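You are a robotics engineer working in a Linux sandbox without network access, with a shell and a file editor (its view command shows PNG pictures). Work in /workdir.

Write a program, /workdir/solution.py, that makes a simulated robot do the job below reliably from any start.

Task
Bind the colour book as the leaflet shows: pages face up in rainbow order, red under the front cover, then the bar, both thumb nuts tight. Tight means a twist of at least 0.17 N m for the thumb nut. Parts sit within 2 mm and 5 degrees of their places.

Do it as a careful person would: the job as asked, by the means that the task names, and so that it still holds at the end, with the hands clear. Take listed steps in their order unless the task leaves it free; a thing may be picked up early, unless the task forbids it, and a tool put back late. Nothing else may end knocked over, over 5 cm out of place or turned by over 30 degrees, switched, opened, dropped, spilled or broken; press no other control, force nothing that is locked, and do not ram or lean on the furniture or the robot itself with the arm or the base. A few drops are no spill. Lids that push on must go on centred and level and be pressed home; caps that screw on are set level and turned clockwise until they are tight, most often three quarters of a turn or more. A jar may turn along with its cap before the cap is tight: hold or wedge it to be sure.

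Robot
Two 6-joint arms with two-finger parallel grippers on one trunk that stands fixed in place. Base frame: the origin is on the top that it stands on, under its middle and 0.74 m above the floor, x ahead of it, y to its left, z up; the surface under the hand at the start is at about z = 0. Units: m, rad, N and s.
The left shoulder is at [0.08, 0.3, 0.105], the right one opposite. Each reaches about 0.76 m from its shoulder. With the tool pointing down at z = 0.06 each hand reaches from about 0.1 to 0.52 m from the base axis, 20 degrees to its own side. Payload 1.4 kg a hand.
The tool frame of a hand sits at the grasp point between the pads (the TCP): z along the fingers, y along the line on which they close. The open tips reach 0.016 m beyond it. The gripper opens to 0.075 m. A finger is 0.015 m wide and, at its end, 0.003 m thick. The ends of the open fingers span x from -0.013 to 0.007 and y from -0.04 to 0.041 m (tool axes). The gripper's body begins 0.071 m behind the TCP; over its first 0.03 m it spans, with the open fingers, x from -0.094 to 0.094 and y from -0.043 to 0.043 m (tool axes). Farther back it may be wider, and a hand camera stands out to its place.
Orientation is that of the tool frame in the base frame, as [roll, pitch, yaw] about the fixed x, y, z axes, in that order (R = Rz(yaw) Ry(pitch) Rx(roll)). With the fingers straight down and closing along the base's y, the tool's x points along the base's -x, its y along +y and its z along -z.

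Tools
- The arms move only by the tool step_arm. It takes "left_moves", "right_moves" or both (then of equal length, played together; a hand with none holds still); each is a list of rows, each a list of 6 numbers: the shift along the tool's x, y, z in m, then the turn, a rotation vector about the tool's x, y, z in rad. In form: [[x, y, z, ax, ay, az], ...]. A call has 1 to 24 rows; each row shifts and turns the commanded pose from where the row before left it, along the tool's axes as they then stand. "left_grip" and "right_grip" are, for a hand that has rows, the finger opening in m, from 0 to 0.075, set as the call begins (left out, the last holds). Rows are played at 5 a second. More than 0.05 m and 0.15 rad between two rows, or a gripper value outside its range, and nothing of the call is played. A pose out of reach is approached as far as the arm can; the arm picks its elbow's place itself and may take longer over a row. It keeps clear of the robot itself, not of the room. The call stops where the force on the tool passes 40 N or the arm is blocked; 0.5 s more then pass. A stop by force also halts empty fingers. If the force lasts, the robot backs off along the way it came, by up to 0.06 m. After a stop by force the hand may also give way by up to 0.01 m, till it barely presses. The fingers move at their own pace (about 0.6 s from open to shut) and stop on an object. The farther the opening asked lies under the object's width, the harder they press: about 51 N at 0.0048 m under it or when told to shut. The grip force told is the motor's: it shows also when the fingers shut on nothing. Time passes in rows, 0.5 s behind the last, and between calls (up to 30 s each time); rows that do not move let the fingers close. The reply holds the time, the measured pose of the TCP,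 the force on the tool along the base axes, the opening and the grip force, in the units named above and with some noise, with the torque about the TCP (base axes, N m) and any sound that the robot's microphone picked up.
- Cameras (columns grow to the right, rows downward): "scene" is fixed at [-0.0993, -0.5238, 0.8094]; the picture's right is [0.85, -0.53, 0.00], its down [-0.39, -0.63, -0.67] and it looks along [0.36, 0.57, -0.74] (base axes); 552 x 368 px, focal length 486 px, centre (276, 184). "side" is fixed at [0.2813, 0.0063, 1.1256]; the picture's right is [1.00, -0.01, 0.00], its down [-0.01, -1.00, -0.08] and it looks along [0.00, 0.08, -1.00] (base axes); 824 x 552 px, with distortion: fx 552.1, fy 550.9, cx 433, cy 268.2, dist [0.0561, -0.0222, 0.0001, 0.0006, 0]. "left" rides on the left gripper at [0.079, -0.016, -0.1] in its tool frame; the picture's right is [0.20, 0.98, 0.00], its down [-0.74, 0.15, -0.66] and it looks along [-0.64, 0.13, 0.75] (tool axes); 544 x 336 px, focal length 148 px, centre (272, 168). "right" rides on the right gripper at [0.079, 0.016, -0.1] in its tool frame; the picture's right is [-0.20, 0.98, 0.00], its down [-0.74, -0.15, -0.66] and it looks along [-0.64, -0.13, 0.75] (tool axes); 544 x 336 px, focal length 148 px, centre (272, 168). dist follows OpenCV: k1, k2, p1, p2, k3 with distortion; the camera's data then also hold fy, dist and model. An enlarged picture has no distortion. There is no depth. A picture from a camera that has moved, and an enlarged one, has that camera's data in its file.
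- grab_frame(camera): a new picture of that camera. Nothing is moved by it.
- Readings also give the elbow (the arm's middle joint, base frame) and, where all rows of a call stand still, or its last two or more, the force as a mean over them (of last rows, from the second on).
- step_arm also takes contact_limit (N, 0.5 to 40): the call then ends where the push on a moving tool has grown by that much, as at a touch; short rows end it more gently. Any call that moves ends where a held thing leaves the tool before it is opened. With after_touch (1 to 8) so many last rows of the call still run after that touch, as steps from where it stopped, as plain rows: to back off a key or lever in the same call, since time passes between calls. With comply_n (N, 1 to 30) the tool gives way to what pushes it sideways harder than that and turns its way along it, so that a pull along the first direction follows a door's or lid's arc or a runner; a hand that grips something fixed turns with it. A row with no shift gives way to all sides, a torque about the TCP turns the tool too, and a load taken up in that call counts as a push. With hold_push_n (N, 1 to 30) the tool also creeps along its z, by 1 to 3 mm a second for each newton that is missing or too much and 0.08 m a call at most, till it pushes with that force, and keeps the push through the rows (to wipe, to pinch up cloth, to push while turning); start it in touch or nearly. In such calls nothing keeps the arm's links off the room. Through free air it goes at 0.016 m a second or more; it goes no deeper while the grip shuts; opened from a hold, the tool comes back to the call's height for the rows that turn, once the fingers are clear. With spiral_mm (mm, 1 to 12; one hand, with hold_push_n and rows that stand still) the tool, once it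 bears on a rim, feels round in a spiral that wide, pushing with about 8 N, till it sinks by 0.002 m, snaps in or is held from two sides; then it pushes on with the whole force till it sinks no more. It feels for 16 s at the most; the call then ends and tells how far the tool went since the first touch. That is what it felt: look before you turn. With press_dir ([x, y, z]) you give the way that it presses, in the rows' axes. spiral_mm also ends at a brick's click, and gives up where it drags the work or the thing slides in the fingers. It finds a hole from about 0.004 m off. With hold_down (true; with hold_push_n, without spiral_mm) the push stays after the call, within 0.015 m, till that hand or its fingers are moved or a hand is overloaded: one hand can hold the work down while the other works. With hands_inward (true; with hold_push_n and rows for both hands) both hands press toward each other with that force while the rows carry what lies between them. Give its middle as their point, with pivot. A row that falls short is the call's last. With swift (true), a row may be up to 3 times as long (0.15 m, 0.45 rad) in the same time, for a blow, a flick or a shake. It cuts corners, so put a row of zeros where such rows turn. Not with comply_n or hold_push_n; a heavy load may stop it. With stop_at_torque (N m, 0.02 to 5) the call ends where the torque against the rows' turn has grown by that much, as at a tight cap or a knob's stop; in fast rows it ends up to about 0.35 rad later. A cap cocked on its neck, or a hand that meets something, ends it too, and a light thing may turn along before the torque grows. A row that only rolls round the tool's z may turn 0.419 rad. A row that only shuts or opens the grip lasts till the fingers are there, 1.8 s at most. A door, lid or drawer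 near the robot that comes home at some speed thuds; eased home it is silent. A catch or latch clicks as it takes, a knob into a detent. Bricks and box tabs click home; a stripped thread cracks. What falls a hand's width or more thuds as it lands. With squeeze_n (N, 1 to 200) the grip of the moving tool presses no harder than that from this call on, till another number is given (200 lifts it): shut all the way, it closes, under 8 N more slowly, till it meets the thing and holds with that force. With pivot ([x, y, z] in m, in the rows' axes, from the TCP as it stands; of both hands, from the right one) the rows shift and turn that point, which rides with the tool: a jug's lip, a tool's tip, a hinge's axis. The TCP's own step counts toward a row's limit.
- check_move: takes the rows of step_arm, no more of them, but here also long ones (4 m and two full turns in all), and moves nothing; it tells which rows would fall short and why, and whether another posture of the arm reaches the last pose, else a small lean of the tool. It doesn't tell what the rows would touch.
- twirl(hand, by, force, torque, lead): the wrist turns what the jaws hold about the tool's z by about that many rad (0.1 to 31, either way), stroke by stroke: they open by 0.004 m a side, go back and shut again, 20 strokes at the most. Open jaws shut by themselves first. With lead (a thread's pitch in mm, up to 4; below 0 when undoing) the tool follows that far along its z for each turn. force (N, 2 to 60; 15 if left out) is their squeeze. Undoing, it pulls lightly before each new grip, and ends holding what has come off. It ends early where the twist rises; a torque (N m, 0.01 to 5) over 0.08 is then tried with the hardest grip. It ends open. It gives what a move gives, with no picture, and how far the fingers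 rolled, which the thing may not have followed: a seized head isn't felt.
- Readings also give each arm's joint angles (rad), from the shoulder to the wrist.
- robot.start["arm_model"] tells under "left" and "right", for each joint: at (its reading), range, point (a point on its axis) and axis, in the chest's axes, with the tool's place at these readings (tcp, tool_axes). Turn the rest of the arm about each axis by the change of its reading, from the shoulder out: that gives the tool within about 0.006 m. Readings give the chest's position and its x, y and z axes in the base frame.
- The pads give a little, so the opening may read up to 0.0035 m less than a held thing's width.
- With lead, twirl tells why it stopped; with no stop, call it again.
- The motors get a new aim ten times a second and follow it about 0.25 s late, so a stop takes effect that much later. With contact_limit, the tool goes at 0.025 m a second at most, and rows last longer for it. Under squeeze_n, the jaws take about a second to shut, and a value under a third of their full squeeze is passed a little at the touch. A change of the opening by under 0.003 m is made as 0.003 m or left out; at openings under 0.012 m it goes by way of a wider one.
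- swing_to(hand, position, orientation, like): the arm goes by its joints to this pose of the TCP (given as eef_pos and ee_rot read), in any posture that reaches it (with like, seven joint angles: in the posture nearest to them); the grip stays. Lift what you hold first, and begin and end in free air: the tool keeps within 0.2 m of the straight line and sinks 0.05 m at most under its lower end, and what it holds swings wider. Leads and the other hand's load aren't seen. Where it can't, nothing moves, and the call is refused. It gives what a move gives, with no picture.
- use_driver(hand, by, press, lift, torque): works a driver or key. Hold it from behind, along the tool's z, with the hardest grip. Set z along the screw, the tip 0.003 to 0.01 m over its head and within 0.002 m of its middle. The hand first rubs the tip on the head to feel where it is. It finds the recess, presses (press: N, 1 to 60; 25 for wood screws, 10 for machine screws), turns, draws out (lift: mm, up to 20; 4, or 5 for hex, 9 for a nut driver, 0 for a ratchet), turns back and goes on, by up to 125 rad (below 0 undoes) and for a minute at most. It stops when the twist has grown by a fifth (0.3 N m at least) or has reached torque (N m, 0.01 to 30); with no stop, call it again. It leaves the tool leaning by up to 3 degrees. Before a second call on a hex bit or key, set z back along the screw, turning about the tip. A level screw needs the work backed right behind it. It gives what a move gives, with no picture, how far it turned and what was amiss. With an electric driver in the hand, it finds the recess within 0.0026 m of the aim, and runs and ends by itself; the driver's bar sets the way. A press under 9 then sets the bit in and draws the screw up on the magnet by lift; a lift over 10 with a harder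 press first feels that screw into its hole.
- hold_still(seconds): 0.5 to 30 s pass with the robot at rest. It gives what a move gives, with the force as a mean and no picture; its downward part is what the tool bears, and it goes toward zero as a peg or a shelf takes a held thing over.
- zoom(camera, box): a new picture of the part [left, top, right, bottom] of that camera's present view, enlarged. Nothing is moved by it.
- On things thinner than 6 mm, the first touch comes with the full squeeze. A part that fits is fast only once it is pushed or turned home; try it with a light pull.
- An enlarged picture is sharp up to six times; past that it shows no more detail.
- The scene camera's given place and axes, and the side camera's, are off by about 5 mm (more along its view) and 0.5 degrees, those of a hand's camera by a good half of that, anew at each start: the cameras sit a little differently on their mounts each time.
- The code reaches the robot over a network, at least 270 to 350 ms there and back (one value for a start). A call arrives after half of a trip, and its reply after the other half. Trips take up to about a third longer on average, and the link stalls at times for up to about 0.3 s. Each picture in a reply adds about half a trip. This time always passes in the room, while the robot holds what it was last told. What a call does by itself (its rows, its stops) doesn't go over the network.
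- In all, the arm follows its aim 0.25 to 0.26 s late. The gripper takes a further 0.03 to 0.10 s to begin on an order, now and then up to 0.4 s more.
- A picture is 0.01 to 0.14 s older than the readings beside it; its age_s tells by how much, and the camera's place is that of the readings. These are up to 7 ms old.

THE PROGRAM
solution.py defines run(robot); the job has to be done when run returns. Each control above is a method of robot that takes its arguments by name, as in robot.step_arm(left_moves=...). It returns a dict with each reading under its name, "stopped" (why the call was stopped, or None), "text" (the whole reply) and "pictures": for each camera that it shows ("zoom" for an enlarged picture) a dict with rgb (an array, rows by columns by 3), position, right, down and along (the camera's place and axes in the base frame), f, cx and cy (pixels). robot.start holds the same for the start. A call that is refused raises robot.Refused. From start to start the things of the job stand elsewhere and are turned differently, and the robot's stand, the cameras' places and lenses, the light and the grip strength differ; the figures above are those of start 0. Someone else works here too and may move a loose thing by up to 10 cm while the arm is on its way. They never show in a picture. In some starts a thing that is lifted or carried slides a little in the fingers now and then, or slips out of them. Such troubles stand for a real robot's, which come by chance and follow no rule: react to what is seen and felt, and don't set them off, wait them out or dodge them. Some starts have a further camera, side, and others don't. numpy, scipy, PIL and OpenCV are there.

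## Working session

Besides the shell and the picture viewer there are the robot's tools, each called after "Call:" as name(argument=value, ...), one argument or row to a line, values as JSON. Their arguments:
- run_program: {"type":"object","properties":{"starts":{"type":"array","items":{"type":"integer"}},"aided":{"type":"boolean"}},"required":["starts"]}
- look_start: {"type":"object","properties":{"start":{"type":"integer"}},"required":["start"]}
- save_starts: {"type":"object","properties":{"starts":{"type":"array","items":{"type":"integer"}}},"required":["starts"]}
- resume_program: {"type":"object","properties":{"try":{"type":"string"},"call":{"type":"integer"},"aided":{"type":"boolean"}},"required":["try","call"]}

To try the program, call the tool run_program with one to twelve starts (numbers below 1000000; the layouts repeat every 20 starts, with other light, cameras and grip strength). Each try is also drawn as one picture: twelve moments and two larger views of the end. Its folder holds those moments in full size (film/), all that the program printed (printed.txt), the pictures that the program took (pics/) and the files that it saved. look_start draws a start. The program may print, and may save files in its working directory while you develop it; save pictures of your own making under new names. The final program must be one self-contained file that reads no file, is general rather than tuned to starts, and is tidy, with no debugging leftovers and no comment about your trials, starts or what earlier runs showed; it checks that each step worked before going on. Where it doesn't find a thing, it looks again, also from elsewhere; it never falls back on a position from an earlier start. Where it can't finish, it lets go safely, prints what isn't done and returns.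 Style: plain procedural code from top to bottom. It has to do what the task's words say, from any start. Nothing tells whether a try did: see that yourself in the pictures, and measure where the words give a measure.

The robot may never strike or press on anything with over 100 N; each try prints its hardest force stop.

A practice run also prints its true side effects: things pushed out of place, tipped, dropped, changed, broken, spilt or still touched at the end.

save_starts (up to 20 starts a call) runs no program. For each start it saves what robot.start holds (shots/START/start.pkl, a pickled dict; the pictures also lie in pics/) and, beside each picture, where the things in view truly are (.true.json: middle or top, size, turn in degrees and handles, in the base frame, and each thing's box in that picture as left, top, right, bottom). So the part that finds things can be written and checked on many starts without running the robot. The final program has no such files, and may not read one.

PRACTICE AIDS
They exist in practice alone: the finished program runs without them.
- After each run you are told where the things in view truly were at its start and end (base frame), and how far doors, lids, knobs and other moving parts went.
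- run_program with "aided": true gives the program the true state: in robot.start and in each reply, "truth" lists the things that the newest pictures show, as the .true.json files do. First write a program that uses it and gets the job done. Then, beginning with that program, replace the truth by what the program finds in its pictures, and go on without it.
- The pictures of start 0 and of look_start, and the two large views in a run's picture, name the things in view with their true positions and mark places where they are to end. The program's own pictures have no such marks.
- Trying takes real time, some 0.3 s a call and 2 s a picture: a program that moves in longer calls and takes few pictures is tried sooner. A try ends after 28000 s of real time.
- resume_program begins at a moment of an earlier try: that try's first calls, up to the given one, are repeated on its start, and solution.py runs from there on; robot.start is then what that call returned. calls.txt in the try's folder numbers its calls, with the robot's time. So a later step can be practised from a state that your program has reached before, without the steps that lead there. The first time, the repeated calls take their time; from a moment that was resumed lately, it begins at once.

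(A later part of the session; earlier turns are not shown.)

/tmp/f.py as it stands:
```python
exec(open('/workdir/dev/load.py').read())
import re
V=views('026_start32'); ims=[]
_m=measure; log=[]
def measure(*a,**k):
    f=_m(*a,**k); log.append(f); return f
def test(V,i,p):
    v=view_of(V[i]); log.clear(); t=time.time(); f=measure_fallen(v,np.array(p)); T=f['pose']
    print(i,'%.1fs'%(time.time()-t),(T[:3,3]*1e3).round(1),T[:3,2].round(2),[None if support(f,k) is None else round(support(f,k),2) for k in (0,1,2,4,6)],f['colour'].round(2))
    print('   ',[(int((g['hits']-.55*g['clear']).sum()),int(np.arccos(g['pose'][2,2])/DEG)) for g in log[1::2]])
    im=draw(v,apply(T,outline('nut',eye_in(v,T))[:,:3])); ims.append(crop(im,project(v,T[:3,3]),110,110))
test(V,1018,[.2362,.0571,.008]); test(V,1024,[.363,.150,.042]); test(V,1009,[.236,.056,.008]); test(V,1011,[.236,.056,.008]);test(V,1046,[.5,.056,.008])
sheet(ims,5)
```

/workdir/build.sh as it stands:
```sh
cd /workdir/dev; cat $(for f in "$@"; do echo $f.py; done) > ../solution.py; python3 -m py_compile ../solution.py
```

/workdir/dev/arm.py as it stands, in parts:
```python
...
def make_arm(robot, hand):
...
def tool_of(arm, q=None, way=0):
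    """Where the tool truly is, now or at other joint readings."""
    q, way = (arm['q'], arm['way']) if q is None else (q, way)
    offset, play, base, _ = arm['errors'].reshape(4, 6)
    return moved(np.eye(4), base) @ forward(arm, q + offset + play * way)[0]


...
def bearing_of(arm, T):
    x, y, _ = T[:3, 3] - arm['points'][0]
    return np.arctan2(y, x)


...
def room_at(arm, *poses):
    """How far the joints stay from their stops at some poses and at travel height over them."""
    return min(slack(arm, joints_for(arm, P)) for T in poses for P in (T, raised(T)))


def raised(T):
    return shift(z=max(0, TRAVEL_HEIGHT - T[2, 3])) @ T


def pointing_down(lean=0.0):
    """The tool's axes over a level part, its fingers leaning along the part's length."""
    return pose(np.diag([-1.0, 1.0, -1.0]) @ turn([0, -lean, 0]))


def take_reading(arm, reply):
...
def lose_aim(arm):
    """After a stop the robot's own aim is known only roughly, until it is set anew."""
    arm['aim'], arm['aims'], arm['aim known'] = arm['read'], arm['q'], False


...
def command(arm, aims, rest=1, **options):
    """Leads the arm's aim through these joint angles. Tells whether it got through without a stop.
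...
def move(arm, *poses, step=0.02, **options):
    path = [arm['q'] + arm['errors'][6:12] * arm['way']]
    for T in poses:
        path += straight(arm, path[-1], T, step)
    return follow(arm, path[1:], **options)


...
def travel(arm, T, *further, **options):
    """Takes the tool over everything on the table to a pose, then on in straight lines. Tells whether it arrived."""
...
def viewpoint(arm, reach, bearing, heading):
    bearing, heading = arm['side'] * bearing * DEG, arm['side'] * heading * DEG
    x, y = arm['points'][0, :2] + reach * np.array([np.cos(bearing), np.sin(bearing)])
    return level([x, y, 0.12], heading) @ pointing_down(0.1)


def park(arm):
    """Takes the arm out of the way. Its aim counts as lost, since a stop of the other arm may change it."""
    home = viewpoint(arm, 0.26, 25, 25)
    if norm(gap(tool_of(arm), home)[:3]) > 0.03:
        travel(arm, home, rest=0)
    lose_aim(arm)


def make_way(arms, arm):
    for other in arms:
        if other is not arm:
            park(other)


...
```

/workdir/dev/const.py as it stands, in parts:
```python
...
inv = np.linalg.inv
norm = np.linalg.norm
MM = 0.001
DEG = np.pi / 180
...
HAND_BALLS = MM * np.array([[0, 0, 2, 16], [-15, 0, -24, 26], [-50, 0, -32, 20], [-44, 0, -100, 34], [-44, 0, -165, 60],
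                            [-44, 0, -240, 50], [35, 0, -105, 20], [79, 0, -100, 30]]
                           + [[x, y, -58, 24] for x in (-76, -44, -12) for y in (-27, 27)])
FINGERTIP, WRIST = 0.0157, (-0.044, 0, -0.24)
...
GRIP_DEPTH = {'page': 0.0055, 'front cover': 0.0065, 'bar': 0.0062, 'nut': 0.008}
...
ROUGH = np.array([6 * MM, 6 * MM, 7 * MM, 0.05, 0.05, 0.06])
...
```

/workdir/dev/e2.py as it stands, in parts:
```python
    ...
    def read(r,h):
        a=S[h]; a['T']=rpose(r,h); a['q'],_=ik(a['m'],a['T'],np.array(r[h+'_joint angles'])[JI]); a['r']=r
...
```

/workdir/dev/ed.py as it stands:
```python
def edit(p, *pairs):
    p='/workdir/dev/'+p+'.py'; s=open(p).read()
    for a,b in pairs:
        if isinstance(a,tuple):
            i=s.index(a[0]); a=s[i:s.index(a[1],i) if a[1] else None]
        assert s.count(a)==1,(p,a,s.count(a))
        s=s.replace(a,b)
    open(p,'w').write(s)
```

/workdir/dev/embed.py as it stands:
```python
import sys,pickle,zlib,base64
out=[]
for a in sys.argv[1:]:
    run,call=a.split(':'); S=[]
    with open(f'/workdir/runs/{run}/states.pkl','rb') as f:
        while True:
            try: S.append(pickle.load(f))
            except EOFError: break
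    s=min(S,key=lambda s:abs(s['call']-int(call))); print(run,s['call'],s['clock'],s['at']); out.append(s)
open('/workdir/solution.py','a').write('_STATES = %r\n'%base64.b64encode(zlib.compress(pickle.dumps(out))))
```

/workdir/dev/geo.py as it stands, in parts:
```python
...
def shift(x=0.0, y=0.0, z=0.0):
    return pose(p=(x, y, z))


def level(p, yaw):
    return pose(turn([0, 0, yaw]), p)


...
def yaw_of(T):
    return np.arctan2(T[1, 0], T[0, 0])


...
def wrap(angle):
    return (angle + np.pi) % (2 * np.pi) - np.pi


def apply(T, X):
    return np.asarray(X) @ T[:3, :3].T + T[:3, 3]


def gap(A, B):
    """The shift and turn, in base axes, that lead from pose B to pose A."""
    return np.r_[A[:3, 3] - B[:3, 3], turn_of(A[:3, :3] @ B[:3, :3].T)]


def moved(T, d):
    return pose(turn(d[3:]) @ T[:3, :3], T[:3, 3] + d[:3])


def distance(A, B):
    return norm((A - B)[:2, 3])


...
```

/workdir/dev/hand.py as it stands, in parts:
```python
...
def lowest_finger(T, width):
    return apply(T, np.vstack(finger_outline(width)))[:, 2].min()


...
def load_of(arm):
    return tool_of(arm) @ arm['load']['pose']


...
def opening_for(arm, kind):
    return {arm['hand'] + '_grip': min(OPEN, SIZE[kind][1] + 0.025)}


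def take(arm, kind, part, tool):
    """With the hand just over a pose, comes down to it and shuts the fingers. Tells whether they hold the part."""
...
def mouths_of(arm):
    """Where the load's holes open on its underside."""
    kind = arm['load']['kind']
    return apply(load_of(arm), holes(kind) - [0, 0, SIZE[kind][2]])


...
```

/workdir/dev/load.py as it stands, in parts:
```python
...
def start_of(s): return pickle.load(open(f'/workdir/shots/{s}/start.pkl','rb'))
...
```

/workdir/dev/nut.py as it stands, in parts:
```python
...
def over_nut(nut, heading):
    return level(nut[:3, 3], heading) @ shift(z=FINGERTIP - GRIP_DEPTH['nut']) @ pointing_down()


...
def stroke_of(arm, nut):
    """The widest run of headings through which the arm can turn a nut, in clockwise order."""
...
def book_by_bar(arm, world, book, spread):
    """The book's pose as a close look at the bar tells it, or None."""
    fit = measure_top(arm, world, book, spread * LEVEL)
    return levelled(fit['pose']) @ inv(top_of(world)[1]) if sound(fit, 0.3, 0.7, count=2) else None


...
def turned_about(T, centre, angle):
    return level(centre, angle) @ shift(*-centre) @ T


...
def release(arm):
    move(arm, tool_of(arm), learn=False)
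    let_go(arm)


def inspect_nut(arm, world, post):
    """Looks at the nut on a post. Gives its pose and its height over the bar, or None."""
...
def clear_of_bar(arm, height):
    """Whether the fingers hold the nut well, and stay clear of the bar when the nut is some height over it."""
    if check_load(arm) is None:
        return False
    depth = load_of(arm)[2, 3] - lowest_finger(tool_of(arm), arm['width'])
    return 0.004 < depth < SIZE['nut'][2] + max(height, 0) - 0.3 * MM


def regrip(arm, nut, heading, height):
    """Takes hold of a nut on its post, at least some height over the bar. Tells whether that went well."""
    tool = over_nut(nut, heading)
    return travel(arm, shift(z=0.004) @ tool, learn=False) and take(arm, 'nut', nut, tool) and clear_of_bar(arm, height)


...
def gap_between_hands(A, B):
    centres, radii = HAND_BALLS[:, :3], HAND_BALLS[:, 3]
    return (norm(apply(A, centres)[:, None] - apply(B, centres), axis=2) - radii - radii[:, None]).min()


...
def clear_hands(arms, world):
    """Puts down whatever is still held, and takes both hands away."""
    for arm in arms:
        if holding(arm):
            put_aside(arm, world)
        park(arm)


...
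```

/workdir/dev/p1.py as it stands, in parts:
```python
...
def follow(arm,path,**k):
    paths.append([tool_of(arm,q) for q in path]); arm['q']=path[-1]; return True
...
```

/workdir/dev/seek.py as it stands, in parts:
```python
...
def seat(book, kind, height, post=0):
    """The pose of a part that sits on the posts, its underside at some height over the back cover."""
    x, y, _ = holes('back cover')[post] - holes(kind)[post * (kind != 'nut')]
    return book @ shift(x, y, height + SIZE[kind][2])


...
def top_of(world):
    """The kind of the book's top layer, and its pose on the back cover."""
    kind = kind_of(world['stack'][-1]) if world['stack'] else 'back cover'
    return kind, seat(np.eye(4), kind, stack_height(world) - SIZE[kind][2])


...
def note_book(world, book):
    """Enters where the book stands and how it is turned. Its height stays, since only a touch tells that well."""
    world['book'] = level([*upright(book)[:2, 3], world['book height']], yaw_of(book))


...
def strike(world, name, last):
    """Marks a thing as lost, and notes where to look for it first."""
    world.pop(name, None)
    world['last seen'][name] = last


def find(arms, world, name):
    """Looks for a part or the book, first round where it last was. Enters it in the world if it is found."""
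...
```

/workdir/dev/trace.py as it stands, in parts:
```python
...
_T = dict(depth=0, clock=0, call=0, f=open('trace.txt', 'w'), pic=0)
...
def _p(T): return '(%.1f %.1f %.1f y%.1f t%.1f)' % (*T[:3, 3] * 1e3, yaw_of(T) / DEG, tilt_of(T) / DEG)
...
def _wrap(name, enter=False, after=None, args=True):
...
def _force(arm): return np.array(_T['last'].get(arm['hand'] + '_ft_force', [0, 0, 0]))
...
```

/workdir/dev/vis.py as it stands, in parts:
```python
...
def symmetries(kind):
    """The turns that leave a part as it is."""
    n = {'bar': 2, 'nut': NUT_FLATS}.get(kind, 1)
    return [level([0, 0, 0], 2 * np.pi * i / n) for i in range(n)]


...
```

View /tmp/a.png

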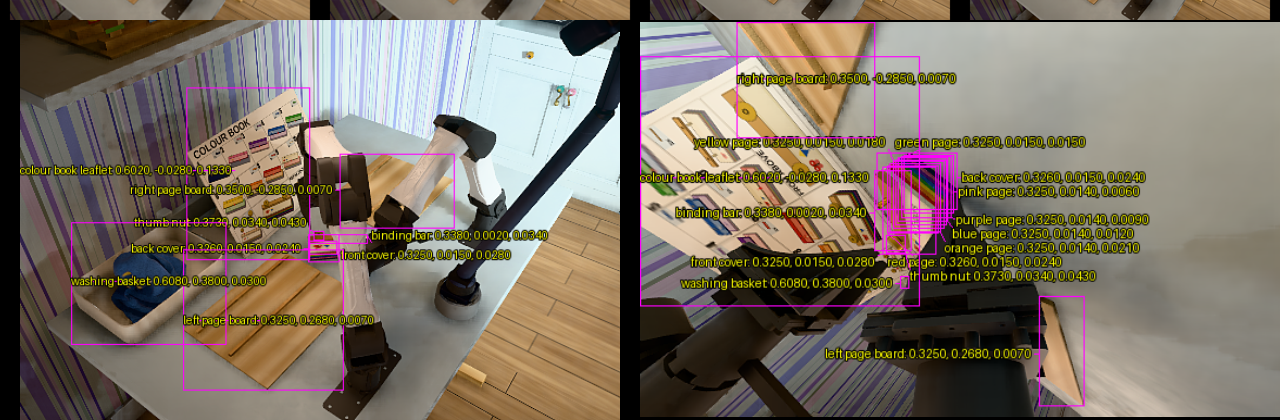

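```bash
cd /workdir && n=$(grep -n "> slide_book" runs/036_start45/trace.txt | tail -1 | cut -d: -f1); tail -n +$n runs/036_start45/trace.txt | grep -E "slide_book|book_by_bar|move |travel" | sed 's/array//g' | tr -s ' ' | cut -c1-150 | head -24; sed -n '/^def top_of/,/^def inspect_book/p' dev/seek.py; grep -n "^def " dev/seek.py dev/det.py dev/vis.py | cut -d: -f3 | cut -c5- | tr '\n' ' '
```

```text
1457 2844 > slide_book [L R] (0.0 0.0 0.0 y0.0 t0.0)
1458 2848 travel L (321.1 18.9 80.0 y84.8 t180.0) = False [ 12.1 -4.2 116.8 -262.1 -290.2 -42.2]
1459 2848 book_by_bar = (300.8 11.5 4.5 y-98.2 t0.0) 
1460 2853 move L (318.7 9.0 47.8 y81.8 t180.0) = True (([ 23.2, -17.7, 121.3, -283.6, -298. , -39.3]), ([-5. , 8.5, -5. ]))
1465 2865 move L (331.0 4.8 271.1 y69.8 t137.7) = True (([ -44.7, 46.5, 106.5, -272.5, -267.5, -50.6]), ([1.9, 1.4, 4. ]))
1467 2870 travel L (318.7 9.0 80.0 y81.8 t180.0) = False [ 7.8 -6.2 115.5 -257.2 -276.2 -54. ]
1468 2870 book_by_bar = (301.0 11.1 3.9 y-98.2 t0.0) 
1469 2876 move L (318.9 8.5 47.8 y81.8 t180.0) = True (([ 18.2, -13.8, 112.2, -258.2, -269.7, -47. ]), ([-4.3, 3.9, -3.5]))
1474 2887 move L (329.0 6.1 263.2 y69.9 t139.5) = True (([ -41.8, 46.6, 107.1, -268.1, -263.5, -48.9]), ([ 2. , -1.5, 5.9]))
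1476 2893 travel L (318.9 8.5 80.0 y81.8 t180.0) = False [ 10.5 -5. 113. -251.6 -265.8 -47.2]
1477 2893 book_by_bar = (301.1 11.0 4.0 y-98.3 t0.0) 
1478 2898 move L (318.9 8.4 47.8 y81.7 t180.0) = True (([ 18.2, -11.9, 108.7, -253. , -259. , -43.5]), ([-5.2, 4.8, -2.8]))
1483 2910 move L (329.8 7.8 257.8 y70.6 t140.5) = True (([ -38.5, 43. , 102.7, -264.2, -250.3, -47. ]), ([ 3.7, -1.2, 7. ]))
1485 2915 travel L (318.9 8.4 80.0 y81.7 t180.0) = False [ 10.6 -2.7 113.4 -255.3 -264.1 -38.1]
1486 2915 book_by_bar = (301.1 10.9 3.6 y-98.2 t0.0) 
1487 2920 move L (319.0 8.4 47.8 y81.8 t180.0) = True (([ 19.7, -13.9, 113.7, -265.9, -270.5, -41.1]), ([-7.7, 7.6, -5.8]))
1492 2932 move L (330.9 7.8 261.4 y70.7 t140.0) = True (([ -39.9, 43.8, 103.3, -258.5, -250.1, -43.7]), ([2.1, 1.2, 2. ]))
1494 2937 travel L (319.0 8.4 80.0 y81.8 t180.0) = False [ 8.5 -2.2 107.4 -246.9 -254.3 -38.2]
1495 2937 book_by_bar = (301.2 10.9 3.6 y-98.1 t0.0) 
1496 2942 move L (319.0 8.4 47.8 y81.9 t180.0) = True (([ 20.8, -15.9, 115.7, -275.4, -271.4, -36.8]), ([-7.1, 7.2, -5.3]))
1501 2954 move L (330.8 6.2 265.6 y70.9 t139.4) = True (([ -42. , 44.6, 101.7, -264.5, -254.1, -44.6]), ([1.7, 0.2, 3.1]))
1503 2960 travel L (319.0 8.4 80.0 y81.9 t180.0) = False [ 9.2 -1.7 107.5 -245.9 -247.1 -33.8]
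1504 2960 book_by_bar = (300.9 11.0 3.8 y-98.2 t0.0) 
1505 2965 move L (318.7 8.4 47.8 y81.8 t180.0) = True (([ 21.4, -16.1, 114.7, -274. , -263.9, -32.1]), ([-7.9, 7.2, -5.7]))
def top_of(world):
    """The kind of the book's top layer, and its pose on the back cover."""
    kind = kind_of(world['stack'][-1]) if world['stack'] else 'back cover'
    return kind, seat(np.eye(4), kind, stack_height(world) - SIZE[kind][2])


def measure_top(arm, world, book, spread):
    """A close look at the book's top layer, past the nuts that are on it."""
    kind, top = top_of(world)
    view = past_load(arm, look(arm, np.vstack([solid_of(kind, book @ top), tips_of(book)]), 12))
    nuts = [solid_of('nut', seat(book, 'nut', stack_height(world) + 0.004, post)) for post in world['nuts on']]
    return measure(without(view, nuts), kind, book @ top, spread, turnable=False)


def inspect_book(arm, world, book, spread=NEAR):
inspect(arm, kind, guess, spread=NEAR) inspect_fallen(arm, point) wheel_of(nut) stack_height(world) seat(book, kind, height, post=0) tips_of(book) top_of(world) measure_top(arm, world, book, spread) inspect_book(arm, world, book, spread=NEAR) upright(book) note_book(world, book) covers(kind, T, point) has_colour(fit, world, name, doubt=0.0) scan(arm, world, kinds) scan_for_nuts(arm, world) rim_and_bore(fit) genuine(fit) survey(arm, world) name_marks(arms, world) is_part(fit, world, name, doubt=0.0) strike(world, name, last) find(arms, world, name) resting(T) candidates(view, kind, height, count) colours_at(view, T, points) hole_contrast(view, kind, T) face_colour(view, kind, T) colour_gap(a, b) navy(colour) brass_share(fit) measure(view, kind, guess, spread, turnable=True) sound(fit, least=0.5, mean=0.75, count=3) measure_posts(view, book, spread, which=(0, 1), length=0.0095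) measure_fallen(view, point) line(a, b, number, step=3 * MM) arc(centre, radius, number, n=14, middle=0.0, span=2 * np.pi) kind_of(name) symmetries(kind) holes(kind) nut_outline(eye) outline(kind, eye) post_outline(eye, length) solid_of(kind, T) finger_outline(width) camera_of(picture) project(view, X) sample(image, uv) make_view(picture, camera, tool=None, width=0.0) without(view, solids, margin=3) through_hole(view, kind, T, hole) edge_field(image) blurred_field(view, blur) normals_at(view, X, along) match(view, edges, T, offsets, blur) eye_in(view, T) pixel_size(view, T) search(view, edges, T, spread) edge_hits(view, edges, T, reach) refine(view, edges, T, prior, spread, reaches=(3, 2, 2, 1.5)) support(fit, *numbers, least=5) 
```

```bash
cd /workdir && grep -E "travel L|move L|set_aim L|STOP|TEXT|hold_book" runs/036_start45/trace.txt | awk '$1>=1105' | sed 's/array//g' | tr -s ' ' | cut -c1-150 | awk 'NR<=26'
```

```text
1106 2022 travel L (295.6 409.9 120.0 y-155.0 t174.3) = True [ 0.8 -0.4 0.1 2.4 -6.4 7.5]
1111 2034 > hold_book L (305.5 88.0 38.1 y-171.8 t120.0) 13
1112 2035 set_aim L = None 
1113 2039 travel L (264.4 123.5 120.0 y139.2 t174.3) = True [-2.7 -0.4 -1.5 3.5 13.8 14.5]
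1114 2043 travel L (305.5 88.0 50.1 y-171.8 t120.0) = True [-0.3 0.9 -2.2 5.5 2.6 1.4]
1115 2045 move L (305.5 88.0 38.1 y-171.8 t120.0) = True (([-1.3, -0.4, 0.1, -8.6, 7.6, -4. ]), ([-3.1, 0.2, 5.3]))
1116 2047 move L (305.5 88.0 38.1 y-171.8 t120.0) = True (([-1.3, -0.4, 0.5, -7.8, -0.1, -7.4]), ([ 1.7, -1.3, -2.8]))
1117 2049 move L (305.5 88.0 38.1 y-171.8 t120.0) = True (([-1.5, -0. , -1.6, -2.5, 6.2, -3.7]), ([-0.7, -0.4, 3.8]))
1118 2051 move L (305.5 88.0 38.1 y-171.8 t120.0) = True (([-1.6, 0.5, -1.9, 1.8, 6.5, -2.9]), ([ 0.5, -1.7, 2. ]))
1119 2053 move L (305.5 88.0 38.1 y-171.8 t120.0) = True (([-2.6, 0.4, -2.4, 6.1, 6.7, -2. ]), ([ 4.3, -0.2, 5.7]))
1119 2053 < hold_book = True 
1140 2100 move L (313.7 90.5 36.4 y-170.5 t120.9) = True (([ 0.3, -0.1, 2.1, -9.1, -1.5, -2.1]), ([-0.2, 0.1, 0.5]))
1141 2102 move L (314.0 90.4 80.0 y-170.6 t120.4) = True (([-1.4, 0.3, 1.2, -2.3, -5.1, -0.1]), ([-0.7, -1. , -5. ]))
1142 2103 set_aim L = None 
1143 2107 travel L (264.4 123.5 120.0 y139.2 t174.3) = True [-0.2 1.7 -2.8 2.6 10.6 -4.4]
1144 2111 travel L (295.6 409.9 120.0 y-155.0 t174.3) = True [ 0.3 0.2 0.4 7.3 2.9 -28.4]
1152 2127 > hold_book L (318.4 90.4 38.1 y179.0 t120.0) 16
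1153 2128 set_aim L = None 
1154 2132 travel L (269.7 129.9 120.0 y141.0 t174.3) = True [-2. 0.3 -1.4 -2.2 6.8 1.8]
1155 2136 travel L (318.4 90.4 50.1 y179.0 t120.0) = True [ 0.2 0.9 -0.2 5.1 -0.4 1.3]
1156 2138 move L (318.4 90.4 38.1 y179.0 t120.0) = True (([ 0.8, -0.2, 0.2, 1.2, -5.4, 3.4]), ([-0.3, 0.6, 4.6]))
1157 2140 move L (318.4 90.4 38.1 y179.0 t120.0) = True (([ 0.8, -0.2, -0.5, -1.5, -5.8, -3.3]), ([-8.2, -2.2, 3.4]))
1158 2142 move L (318.4 90.4 38.1 y179.0 t120.0) = True (([ 0.8, 0.3, -1.9, 6.2, -6.4, -2.9]), ([ 7.8, -0.6, 0.9]))
1159 2144 move L (318.4 90.4 38.1 y179.0 t120.0) = True (([ 0.7, 0.8, -2.7, 8.2, -11.5, -1. ]), ([6.8, 0.2, 6.3]))
1160 2146 move L (318.4 90.4 38.1 y179.0 t120.0) = True (([-0.1, 1.2, -4.7, 17.5, -0.8, -1.1]), ([-5.6, -2.4, 9. ]))
1160 2146 < hold_book = True 
```

```bash
cd /workdir && f=runs/036_start45/trace.txt; c=$(grep "travel L.*False" $f | head -1 | awk '{print $1}'); echo $c; grep -E " L | R |STOP|TEXT" $f | awk -v c=$c '$1>=c-9 && $1<=c+8' | grep -v -E "check_load|measure" | sed 's/array//g' | tr -s ' ' | cut -c1-140; awk -v c=$c '$1>=c-4 && $1<=c+2' runs/036_start45/calls.txt
```

```text
1325
1316 2521 move R (312.3 -29.3 57.2 y-168.3 t179.3) = True (([-10.9, 3.4, 0.1, -0.7, 35.4, 0.8]), ([ 6.6, 10.1, 2.1]))
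1317 2523 move R (312.1 -29.1 57.2 y-179.7 t179.3) = True (([-8.9, 2.1, 0.3, 5.2, 30.4, 34.7]), ([5.2, 7.7, 2. ]))
1318 2525 move R (312.1 -28.8 57.2 y168.8 t179.3) = False (([-1. , 1. , -0.6, 1.9, 11.5, -4. ]), ([0. , 0.8, 0.6]))
1319 2527 move R (311.1 -27.8 56.6 y168.6 t178.7) = True (([ 0.1, -0.2, -0.1, 0. , 0. , 0. ]), ([-3.3, -2.8, -2.1]))
1321 2531 move R (311.2 -28.0 80.0 y168.6 t178.7) = True (([ 0.7, 0.3, -2.7, -2.6, 3.3, 0.1]), ([ 0.9, 0.1, -4. ]))
1322 2532 set_aim R = None 
1323 2536 travel R (295.6 -409.9 120.0 y155.0 t174.3) = True [-0.2 -0.8 1.3 -4.5 -3.7 -8.4]
1324 2538 move L (273.3 82.0 31.4 y55.7 t122.0) = True (([ 14.8, -32.6, 76.1, -269. , -184. , 10.2]), ([ 2.2, -1.3, -4.3]))
1325 2543 travel L (248.1 106.3 120.0 y134.2 t174.3) = False [ -0.9 -10.1 67.9 -291.7 -206.1 21.7]
1325 2543 plan_hold = [L (277.4 76.4 38.1 y54.6 t120.0) R [1.6058 1.5186 1.4313 1.3440 1.2568 1.1695 1.0822 0.9950 0.9077]] axis [ 70.6 -50.
1325 2543 plan_hold = [L (277.4 76.4 38.1 y54.6 t120.0) R [1.6058 1.5186 1.4313 1.3440 1.2568 1.1695 1.0822 0.9950 0.9077]] axis [ 70.6 -50.
1326 2548 travel L (295.6 409.9 120.0 y-155.0 t174.3) = False [ -0.1 -18.5 -12.2 -258.9 -183.6 36.9]
1327 2549 set_aim R = None 
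1328 2553 travel R (313.6 -27.9 80.0 y162.0 t180.0) = True [-2.5 3.8 0.6 -0.3 1.5 0.8]
1330 2553 plan_hold = [L (286.8 86.3 38.1 y-164.5 t120.0) R [2.7950 2.7078 2.6205 2.5332 2.4460 2.3587 2.2714 2.1842 2.0969]] axis [ 23.1 -8
1330 2553 plan_hold = [L (286.8 86.3 38.1 y-164.5 t120.0) R [2.7950 2.7078 2.6205 2.5332 2.4460 2.3587 2.2714 2.1842 2.0969]] axis [ 23.1 -8
1331 2557 travel R (288.3 -26.5 80.0 y145.1 t180.0) = True [ 0.3 -2. -2.7 -5.5 5.9 -7.1]
1321 2531.1 s step_arm
1322 2532.2 s swing_to
1323 2535.5 s step_arm
1324 2537.8 s step_arm
1325 2543.4 s step_arm
1326 2547.7 s step_arm
1327 2548.8 s swing_to
```

```bash
cd /workdir && cp dev/nut.py dev/nut_hold036.txt && cp dev/const.py dev/const_036.txt && cat > dev/p2.py <<'EOF'
exec(open('/workdir/dev/load.py').read())
for _f in ('seek','hand'): exec(open(f'/workdir/dev/{_f}.py').read())
exec(open('/workdir/dev/const_036.txt').read()); exec(open('/workdir/dev/nut_hold036.txt').read())
class R: start=start_of(0)
L,H=make_arm(R,'left'),make_arm(R,'right')
print(H['limits'])
import sys
for x in (0.29,):
 for lean,roll in ((40,0),(45,90),(45,-90),(55,90),(55,-90)):
  for delta in (15,30):
    out=[]
    for y in (-0.025,0.06,0.215):
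      for post in (0,1):
        c=level([x,y,0.005],0); d=bearing_of(H,shift(-0.01,-0.055)@c); n=d-delta*DEG
        frame=level(c[:3,3],n-np.pi/2); book=frame@level([0,0,0],np.pi*post)
        spot=frame@shift(0.052,-0.027,0.0045)
        tool=level(spot[:3,3],d)@pointing_down(lean*DEG)@level([0,0,-FINGERTIP],roll*DEG)
        nut=seat(book,'nut',0.033,post)
        st=stroke_of(L,nut); ok=[h for h in st if gap_between_hands(tool,over_nut(nut,h))>0.012]
        low=(apply(tool,HAND_BALLS[1:,:3])[:,2]-HAND_BALLS[1:,3]).min()
        if post==0: out.append('| r%.2f'%room_at(H,tool))
        out.append('%d..%d(%d)'%((ok[0]-n)/DEG,(ok[-1]-n)/DEG,5*len(ok)-5) if ok else '-')
    print(x,lean,roll,delta,'low%.0f'%(low*1e3),*out)
EOF
python3 dev/p2.py
```

```text
[[-2.583 -1.536  0.035 -1.536  0.035 -2.059]
 [ 3.019  2.059  3.054  1.536  3.107  2.059]]
0.29 40 0 15 low17 | r0.51 18..-16(35) - | r0.77 18..-16(35) - | r1.08 19..-20(40) -
0.29 40 0 30 low17 | r0.48 15..-34(50) 30..20(10) | r0.73 16..-33(50) 29..24(5) | r1.10 16..-33(50) 29..24(5)
0.29 45 90 15 low12 | r0.27 28..-191(220) 23..-106(110) | r0.52 28..-191(220) 21..-108(110) | r0.62 49..-170(220) 40..-104(125)
0.29 45 90 30 low12 | r0.23 45..-174(220) 40..-179(185) | r0.47 46..-173(220) 39..-180(180) | r0.60 66..-153(220) 59..-155(195)
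0.29 45 -90 15 low12 | r0.25 28..-96(125) 8..-46(55) | r0.49 28..-96(125) 6..-48(55) | r0.52 49..-95(145) 10..-44(55)
0.29 45 -90 30 low12 | r0.23 45..-104(150) 40..-69(110) | r0.46 46..-103(150) 39..-70(110) | r0.54 66..-103(170) 59..-70(130)
0.29 55 90 15 low6 | r0.10 28..-191(220) 23..-196(180) | r0.36 28..-191(220) 21..-198(180) | r0.60 49..-170(220) 40..-164(185)
0.29 55 90 30 low6 | r0.06 45..-174(220) 40..-179(220) | r0.31 46..-173(220) 39..-180(220) | r0.58 66..-153(220) 59..-160(220)
0.29 55 -90 15 low6 | r0.08 28..-116(145) 23..-81(105) | r0.33 28..-116(145) 21..-83(105) | r0.51 49..-115(165) 40..-79(120)
0.29 55 -90 30 low6 | r0.06 45..-174(220) 40..-89(130) | r0.30 46..-173(220) 39..-85(125) | r0.53 66..-153(220) 59..-85(145)
```

```bash
cd /workdir && grep STOP runs/036_start45/trace.txt | cut -c1-220 | head -3; python3 - <<'EOF'
import sys; sys.path.insert(0,'dev')
from ed import edit
edit('const',
 (("HAND_BALLS =","FINGERTIP, WRIST"),""),
 ("FINGERTIP, WRIST = 0.0157, (-0.044, 0, -0.24)\n","FINGERTIP, WRIST_FRICTION = 0.0157, 0.11\n"),
 (("# A hand presses on a nut while","# Places to look from"),
'''# A hand presses on a nut while it turns it, so that the book stays put until the twist tells that the nut is seated.
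# From there the stack gives for about half a turn, while the other hand's fingers stop the book from turning along.
PRESS, SEATED, TIGHT, FIRM, GIVE = 11, 0.05, 0.3, 0.42, np.pi

# The book stands no farther out than this for that, and the stop is set this high over the back cover.
WORKING_X, STOP_HEIGHTS = 0.29, (0.004, 0.006, 0.002, 0.004)

'''))
edit('arm',
 ("sightings=[], marks=[], load=None,\n               twists=[])","sightings=[], marks=[], load=None,\n               twists=[WRIST_FRICTION])"),
 ('''            lose_aim(arm)
            return False
    return True


def lead(''','''            take_reading(arm['other'], reply)
            lose_aim(arm['other'])
            lose_aim(arm)
            return False
    return True


def lead('''),
 ('''    return follow(arm, path, **options) and norm(gap(tool_of(arm), tool_of(arm, path[-1]))[:3]) < 0.02
''','''    arrived = follow(arm, path, **options) and norm(gap(tool_of(arm), tool_of(arm, path[-1]))[:3]) < 0.02
    if not arrived:
        lose_aim(arm)
    return arrived
'''),
 ('''    """Takes the arm out of the way. Its aim counts as lost, since a stop of the other arm may change it."""\n''','''    """Takes the arm out of the way. Its aim is set anew before it next travels."""\n'''))
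edit('hand',
 ('''def choose_grasp(''','''def grasp_on(kind, lean=0.0):
    """The tool's pose on the middle of a part, in its frame."""
    tool = pointing_down(lean)
    return shift(z=-GRIP_DEPTH[kind] - lowest_finger(tool, 0)) @ tool


def choose_grasp('''),
 ('''        tool = pointing_down(lean)
        tool = shift(z=-GRIP_DEPTH[kind] - lowest_finger(tool, 0)) @ tool
        grasps = [way_round @ tool for way_round in (symmetries(kind) if kind == 'nut' else symmetries('bar'))]
''','''        grasps = [way_round @ grasp_on(kind, lean) for way_round in symmetries(kind if kind == 'nut' else 'bar')]
'''))
edit('nut',
 ("@ shift(z=FINGERTIP - GRIP_DEPTH['nut']) @ pointing_down()","@ grasp_on('nut')"),
 (("def turn_nut(","def release("),'''def turn_nut(arm, tool, centre, start, end, sought):
    """Turns the nut clockwise from one angle to another.

    Gives the twist felt beyond that of a nut that runs freely, read over again near a sought one; None after a stop.
    """
    angles = np.linspace(start, end, int(end - start) + 2)[1:]
    if not move(arm, *(turned_about(tool, centre, -angle) for angle in angles), learn=False, push=PRESS):
        return None
    if sought == SEATED:
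        arm['twists'].append(arm['twist'])
    readings, free = [arm['twist']], np.median(arm['twists'][:20])
    while len(readings) < 3 and np.mean(readings) - free > sought - 0.02 and command(arm, []):
        readings.append(arm['twist'])
    return np.mean(readings) - free


'''),
 ("turned + step, PRESS, SEATED)","turned + step, SEATED)"),
 (("def slide_book(","# ---------------------------------------------------------------- the job"),
'''def plan_shift(arms, world, place):
    """An arm, its grasp on the bar, and the book's poses on as much of the way to a place as it reaches; or None."""
    book, top = world['book'], top_of(world)[1]
    for share, lean in product((1, 0.75, 0.5, 0.25), (0, 6 * DEG, 12 * DEG)):
        way = [moved(book, gap(place, book) * part) for part in np.linspace(0, share, 7)]
        plans = [(arm, top @ end @ grasp_on('bar', lean)) for arm in arms for end in symmetries('bar')]
        rooms = [room_at(arm, *(T @ grasp for T in way)) for arm, grasp in plans]
        if max(rooms) > 0.09:
            return *plans[np.argmax(rooms)], way
    return None


def shift_book(arms, world, place):
    """Moves the book by its bar, just clear of the table, till it is seen at a place."""
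    for _ in range(10):
        plan = ('book' in world or find(arms, world, 'book')) and plan_shift(arms, world, place)
        if not plan:
            return False
        (arm, grasp, way), top = plan, top_of(world)[1]
        make_way(arms, arm)
        arrived = travel(arm, raised(way[0] @ grasp), **opening_for(arm, 'bar'))
        if not (arrived and spot_book(arm, world)) or distance(world['book'], way[0]) > 0.015:
            continue
        book = world['book']
        if stands_at(book, place):
            return True
        if move(arm, book @ grasp, step=0.012, learn=False) and take(arm, 'bar', book @ top, book @ grasp):
            move(arm, *(shift(z=0.003) @ T @ grasp for T in [book] + way[1:]), way[-1] @ grasp, step=0.01, learn=False)
            note_book(world, load_of(arm) @ inv(top))
        release(arm)
    return False


def working_place(helper, world, post):
    """Where the book stands while a nut is tightened: with that nut on the left, and a side toward the helping arm."""
    x, y, z = world['home'][:3, 3]
    middle = [min(x, WORKING_X), y, z]
    return level(middle, bearing_of(helper, shift(*middle)) - 115 * DEG + np.pi * post)


def stop_beside(book, post, height, room):
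    """The tool's pose, low and on its side, whose shut fingers keep the book's far end from turning round a nut."""
    spot = book @ level([0, 0, 0], np.pi * post) @ level([0.052, -0.0295 - room, height], 113 * DEG)
    return spot @ pointing_down(50 * DEG) @ level([0, 0, -FINGERTIP], 90 * DEG)


def way_in(arm, tool):
    """A pose from which the hand reaches out to another without swinging wide."""
    bearing = arm['side'] * bearing_of(arm, tool) / DEG
    return viewpoint(arm, 0.25, bearing, bearing)


def set_stop(arm, world, post, height):
    """Sets the shut fingers against the side of the book. Tells whether they have got there."""
    def stop(room):
        return stop_beside(world['book'], post, height, room)

    if not (travel(arm, way_in(arm, stop(0)), **{arm['hand'] + '_grip': 0.0}) and travel(arm, raised(stop(0.02)))):
        return False
    for room in (0.012, 0):
        before = world['book']
        if not (spot_book(arm, world) and distance(world['book'], before) < 0.02):
            return False
        move(arm, stop(room), step=0.01 if room else 0.004, learn=False)
    return norm(gap(tool_of(arm), stop(0))[:3]) < 0.006


def lift_stop(arm):
    move(arm, tool_of(arm) @ shift(z=-0.02), learn=False)
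    travel(arm, way_in(arm, tool_of(arm)))


def tightening_stroke(arm, thread, span):
    """Turns the nut in the hand by some angle. Ends early, and tells so, if the nut is firm or as tight as it gets."""
    tool, centre = tool_of(arm), mouths_of(arm)[0]
    angles = np.linspace(0, span, int(span / 0.12) + 2)
    for start, end in zip(angles, angles[1:]):
        sought = FIRM if thread['past seat'] < 2 * GIVE else TIGHT
        twist = turn_nut(arm, tool, centre, start, end, sought)
        thread['past seat'] += end - start
        if twist is None or twist > sought:
            return twist is not None and clear_of_bar(arm, 0)
    return False


def turn_till_tight(arm, world, post):
    """Turns a seated nut while the book bears on the stop. Tells whether it is felt tight and seen on the bar."""
    start, tight = world['book'], False
    for _ in range(8):
        seen = inspect_nut(arm, world, post)
        if seen is None or tight:
            return seen is not None and seen[1] < 1.5 * MM
        to_stop = yaw_of(start) + np.pi * post
        headings = [heading for heading in stroke_of(arm, seen[0]) if wrap(heading - to_stop) > 0]
        if len(headings) < 4 or not stands_at(world['book'], start, 5):
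            return False
        if regrip(arm, seen[0], headings[0], 0):
            tight = tightening_stroke(arm, world['threads'][post], headings[0] - headings[-1])
        release(arm)
    return False


def tighten(arms, world, post):
    """Tightens a nut against a stop. One that is tight before the stack has given is tried again with a new hold."""
    (arm, helper), felt_tight = arms, 0
    for height in 2 * STOP_HEIGHTS:
        if not shift_book(arms, world, working_place(helper, world, post)):
            return False
        park(arm)
        if set_stop(helper, world, post, height):
            felt_tight += turn_till_tight(arm, world, post)
        park(arm)
        lift_stop(helper)
        if felt_tight >= (1 if world['threads'][post]['past seat'] > GIVE else 3):
            return True
    return False


def return_book(arms, world, _):
    return shift_book(arms, world, world['home'])


'''),
 ('''def stands_at(book, place):
    return distance(book, place) < 0.008 and abs(gap(book, place)[5]) < 4 * DEG
''','''def stands_at(book, place, leeway=1):
    return distance(book, place) < 0.012 * leeway and abs(gap(book, place)[5]) < 5 * DEG * leeway
'''),
 ('''def sight_tip(''','''def spot_book(arm, world):
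    """Enters the book's pose after a look at its bar. A book that isn't there is struck from the world."""
    book = book_by_bar(arm, world, world['book'], ROUGH)
    if book is None:
        book = book_by_bar(arm, world, world['book'], ROUGH * [2, 2, 1, 1, 1, 3])
    if book is None:
        strike(world, 'book', world['book'])
    else:
        note_book(world, book)
    return book is not None


def sight_tip('''),
 ('''        book = book_by_bar(arm, world, before, ROUGH)
        if book is None:
            strike(world, 'book', before)
            return None
        note_book(world, book)
        if distance(book, before) < 0.003:''','''        book = book_by_bar(arm, world, before, ROUGH)
        if book is None:
            strike(world, 'book', before)
            return None
        note_book(world, book)
        if distance(book, before) < 0.003:'''),
 ("'book yaw': yaw_of(world['book'])}","'book yaw': yaw_of(world['book']), 'past seat': 0.0}"),
 ("(slide_book, np.eye(4), 'book back in its place')","(return_book, None, 'book back in its place')"),
 ("    world = {'stack'","    arms[0]['other'], arms[1]['other'] = arms[::-1]\n    world = {'stack'"))
edit('trace',
 ("'slide_book', 'tighten', 'hold_book'","'shift_book', 'tighten', 'set_stop'"),
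 ("lambda r, arm, tool, c, a, b, p, s: 'to %.2f press %.0f raw %.2f lag %.1f w%.1f F%s %s %s' % (b, p, arm['twist'], (arm['aims'] - arm['q'])[5] * 1e3, arm['width'] * 1e3, _force(arm), _p(tool_of(arm)), _rel()))",
  "lambda r, arm, tool, c, a, b, s: 'to %.0f raw %.2f w%.1f %s %s %s' % (b / DEG, arm['twist'], arm['width'] * 1e3, _p(tool_of(arm)), _rel(), _helper(arm['other']) if s > 0.1 else ''))"),
 ("def _rel():","def _helper(h):\n    h = dict(h); take_reading(h, _T['last']); return 'H%s' % (apply(tool_of(h), [0, 0, FINGERTIP]) * 1e3)\ndef _rel():"),
 (("_wrap('tightening_stroke'","_wrap('comes_along'"),"_wrap('tightening_stroke', args=False, after=lambda r, arm, t, s: 'past %.0f' % (t['past seat'] / DEG))\n_wrap('plan_shift', args=False)\n"),
 ("('robot', 'sightings', 'reply')","('robot', 'sightings', 'reply', 'other')"),
 ("        state['world'].setdefault('threads', {});","        A = state['arms']; A[0]['other'], A[1]['other'] = A[::-1]\n        for t in state['world'].get('threads', {}).values(): t.setdefault('past seat', 0.0)\n        state['world'].setdefault('threads', {});"))
EOF
sed -n '/^def upright/,/^def covers/p;/^def strike/,$p' dev/seek.py
cat > dev/e19.py <<'EOF'

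def experiment(arms, world):
    world['home'] = level([0.33, -0.005, world['book'][2, 3]], -90 * DEG)
    print(tighten(arms, world, 0), tighten(arms, world, 1), return_book(arms, world, None))
    clear_hands(arms, world)
EOF
sh build.sh const geo vis det arm seek hand nut trace e19 && python3 dev/embed.py 036_start45:1070
```

```text
1318  2525    STOP step_arm stopped in row 4 (right hand): the held thing left the tool; the commanded pose is now the measured one
1449  2823  STOP step_arm stopped in row 1 (right hand): the held thing left the tool; the commanded pose is now the measured one
def upright(book):
    """The back cover's pose, made level without moving the posts' tips."""
    return level(tips_of(book).mean(0), yaw_of(book)) @ shift(0, -HOLE_Y, -POST_LENGTH)


def note_book(world, book):
    """Enters where the book stands and how it is turned. Its height stays, since only a touch tells that well."""
    world['book'] = level([*upright(book)[:2, 3], world['book height']], yaw_of(book))


def covers(kind, T, point):
def strike(world, name, last):
    """Marks a thing as lost, and notes where to look for it first."""
    world.pop(name, None)
    world['last seen'][name] = last


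def find(arms, world, name):
    """Looks for a part or the book, first round where it last was. Enters it in the world if it is found."""
    kind = 'book' if name == 'book' else 'page' if name == 'front cover' else kind_of(name)
    places = [(arm, viewpoint(arm, *place)) for place in VIEWPOINTS for arm in arms]
    if name in world['last seen']:
        places.sort(key=lambda place: distance(place[1], world['last seen'][name]))
    for arm, T in places:
        make_way(arms, arm)
        if not travel(arm, T):
            continue
        for fit in scan_for_nuts(arm, world) if kind == 'nut' else scan(arm, world, [kind]):
            if reach_to(arm, fit['pose'][:3, 3]) < FULL_REACH and (name == 'book' or is_part(fit, world, name)):
                if name == 'book':
                    note_book(world, fit['book'])
                else:
                    world[name] = resting(fit['pose'])
                return True
    return False


def resting(T):
    return levelled(T) if tilt_of(T) < 3.5 * DEG else T
036_start45 1070 1942.8 ('tighten', 0)
```

```bash
cd /workdir && python3 - <<'EOF'
import sys; sys.path.insert(0,'dev')
from ed import edit
edit('nut',
 (("    def stop(room):","def lift_stop("),'''    book = world['book']
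    stop = stop_beside(book, post, height, 0.02)
    if not (travel(arm, way_in(arm, stop), **{arm['hand'] + '_grip': 0.0}) and travel(arm, raised(stop))):
        return False
    for room, step in ((0.012, 0.01), (0, 0.004)):
        book = book_by_bar(arm, world, book, ROUGH)
        if book is None:
            return False
        stop = stop_beside(book, post, height, room)
        move(arm, stop, step=step, learn=False)
    return norm(gap(tool_of(arm), stop)[:3]) < 0.006


'''))
EOF
sh build.sh const geo vis det arm seek hand nut trace e19 && python3 dev/embed.py 036_start45:1070
```

```text
036_start45 1070 1942.8 ('tighten', 0)
```

Call:
resume_program(
  try="036_start45",
  call=1070,
  aided=true,
)

```text
start 45: the program ran to its end; ended at 2535 s after 282 calls; force stops 1, the hardest at 42 N; side effects: none; picture: runs/045_start45/film.png
truly, at the start (base frame, m): back cover middle [0.347, -0.005, 0.024], turned -90.0 degrees; pink page middle [0.364, 0.222, 0.016], turned -1.0 degrees; purple page middle [0.39, -0.411, 0.016], turned 0.0 degrees; blue page middle [0.39, -0.159, 0.016], turned 0.0 degrees; green page middle [0.366, 0.39, 0.016], turned -1.0 degrees; yellow page middle [0.362, 0.138, 0.016], turned -1.0 degrees; orange page middle [0.39, -0.327, 0.016], turned 0.0 degrees; red page middle [0.365, 0.306, 0.016], turned -1.0 degrees; front cover middle [0.39, -0.243, 0.016], turned 0.0 degrees; binding bar middle [0.239, 0.216, 0.01], turned -91.0 degrees; thumb nut middle [0.265, -0.175, 0.012], turned 180.0 degrees; thumb nut middle [0.249, -0.254, 0.012], turned -29.0 degrees; right page board middle [0.35, -0.285, 0.007], turned -90.0 degrees; left page board middle [0.324, 0.265, 0.007], turned -91.0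 degrees; blue t-shirt middle [0.611, 0.389, 0.036], its own corners (two of the hem, then the upper outer ends) [[0.532, 0.385, 0.005], [0.604, 0.393, 0.005], [0.66, 0.291, 0.005], [0.556, 0.466, 0.005]], the middle of its top edge [0.695, 0.367, 0.009], 21% lying open; washing basket middle [0.608, 0.38, 0.03], turned -90.0 degrees
truly, at the end (base frame, m): back cover middle [0.341, -0.009, 0.024], turned -91.0 degrees; pink page middle [0.34, -0.009, 0.006], turned -91.0 degrees; purple page middle [0.341, -0.009, 0.009], turned -91.0 degrees; blue page middle [0.341, -0.009, 0.012], turned -91.0 degrees; green page middle [0.34, -0.009, 0.015], turned -91.0 degrees; yellow page middle [0.34, -0.009, 0.018], turned -91.0 degrees; orange page middle [0.341, -0.009, 0.021], turned -91.0 degrees; red page middle [0.34, -0.008, 0.024], turned -91.0 degrees; front cover middle [0.34, -0.008, 0.028], turned -91.0 degrees; binding bar middle [0.358, -0.009, 0.033], turned -91.0 degrees; thumb nut middle [0.36, 0.039, 0.043], turned 154.0 degrees; thumb nut middle [0.358, -0.057, 0.043], turned 46.0 degrees; right page board middle [0.35, -0.285, 0.007], turned -90.0 degrees; left page board middle [0.325, 0.268, 0.007], turned -91.0 degrees; blue t-shirt middle [0.611, 0.389, 0.036], its own corners (two of the hem, then the upper outer ends) [[0.532, 0.385, 0.005], [0.604, 0.393, 0.005], [0.66, 0.291, 0.005], [0.556, 0.466, 0.005]], the middle of its top edge [0.695, 0.367, 0.009], 21% lying open; washing basket middle [0.608, 0.38, 0.03], turned -90.0 degrees
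True True True
```

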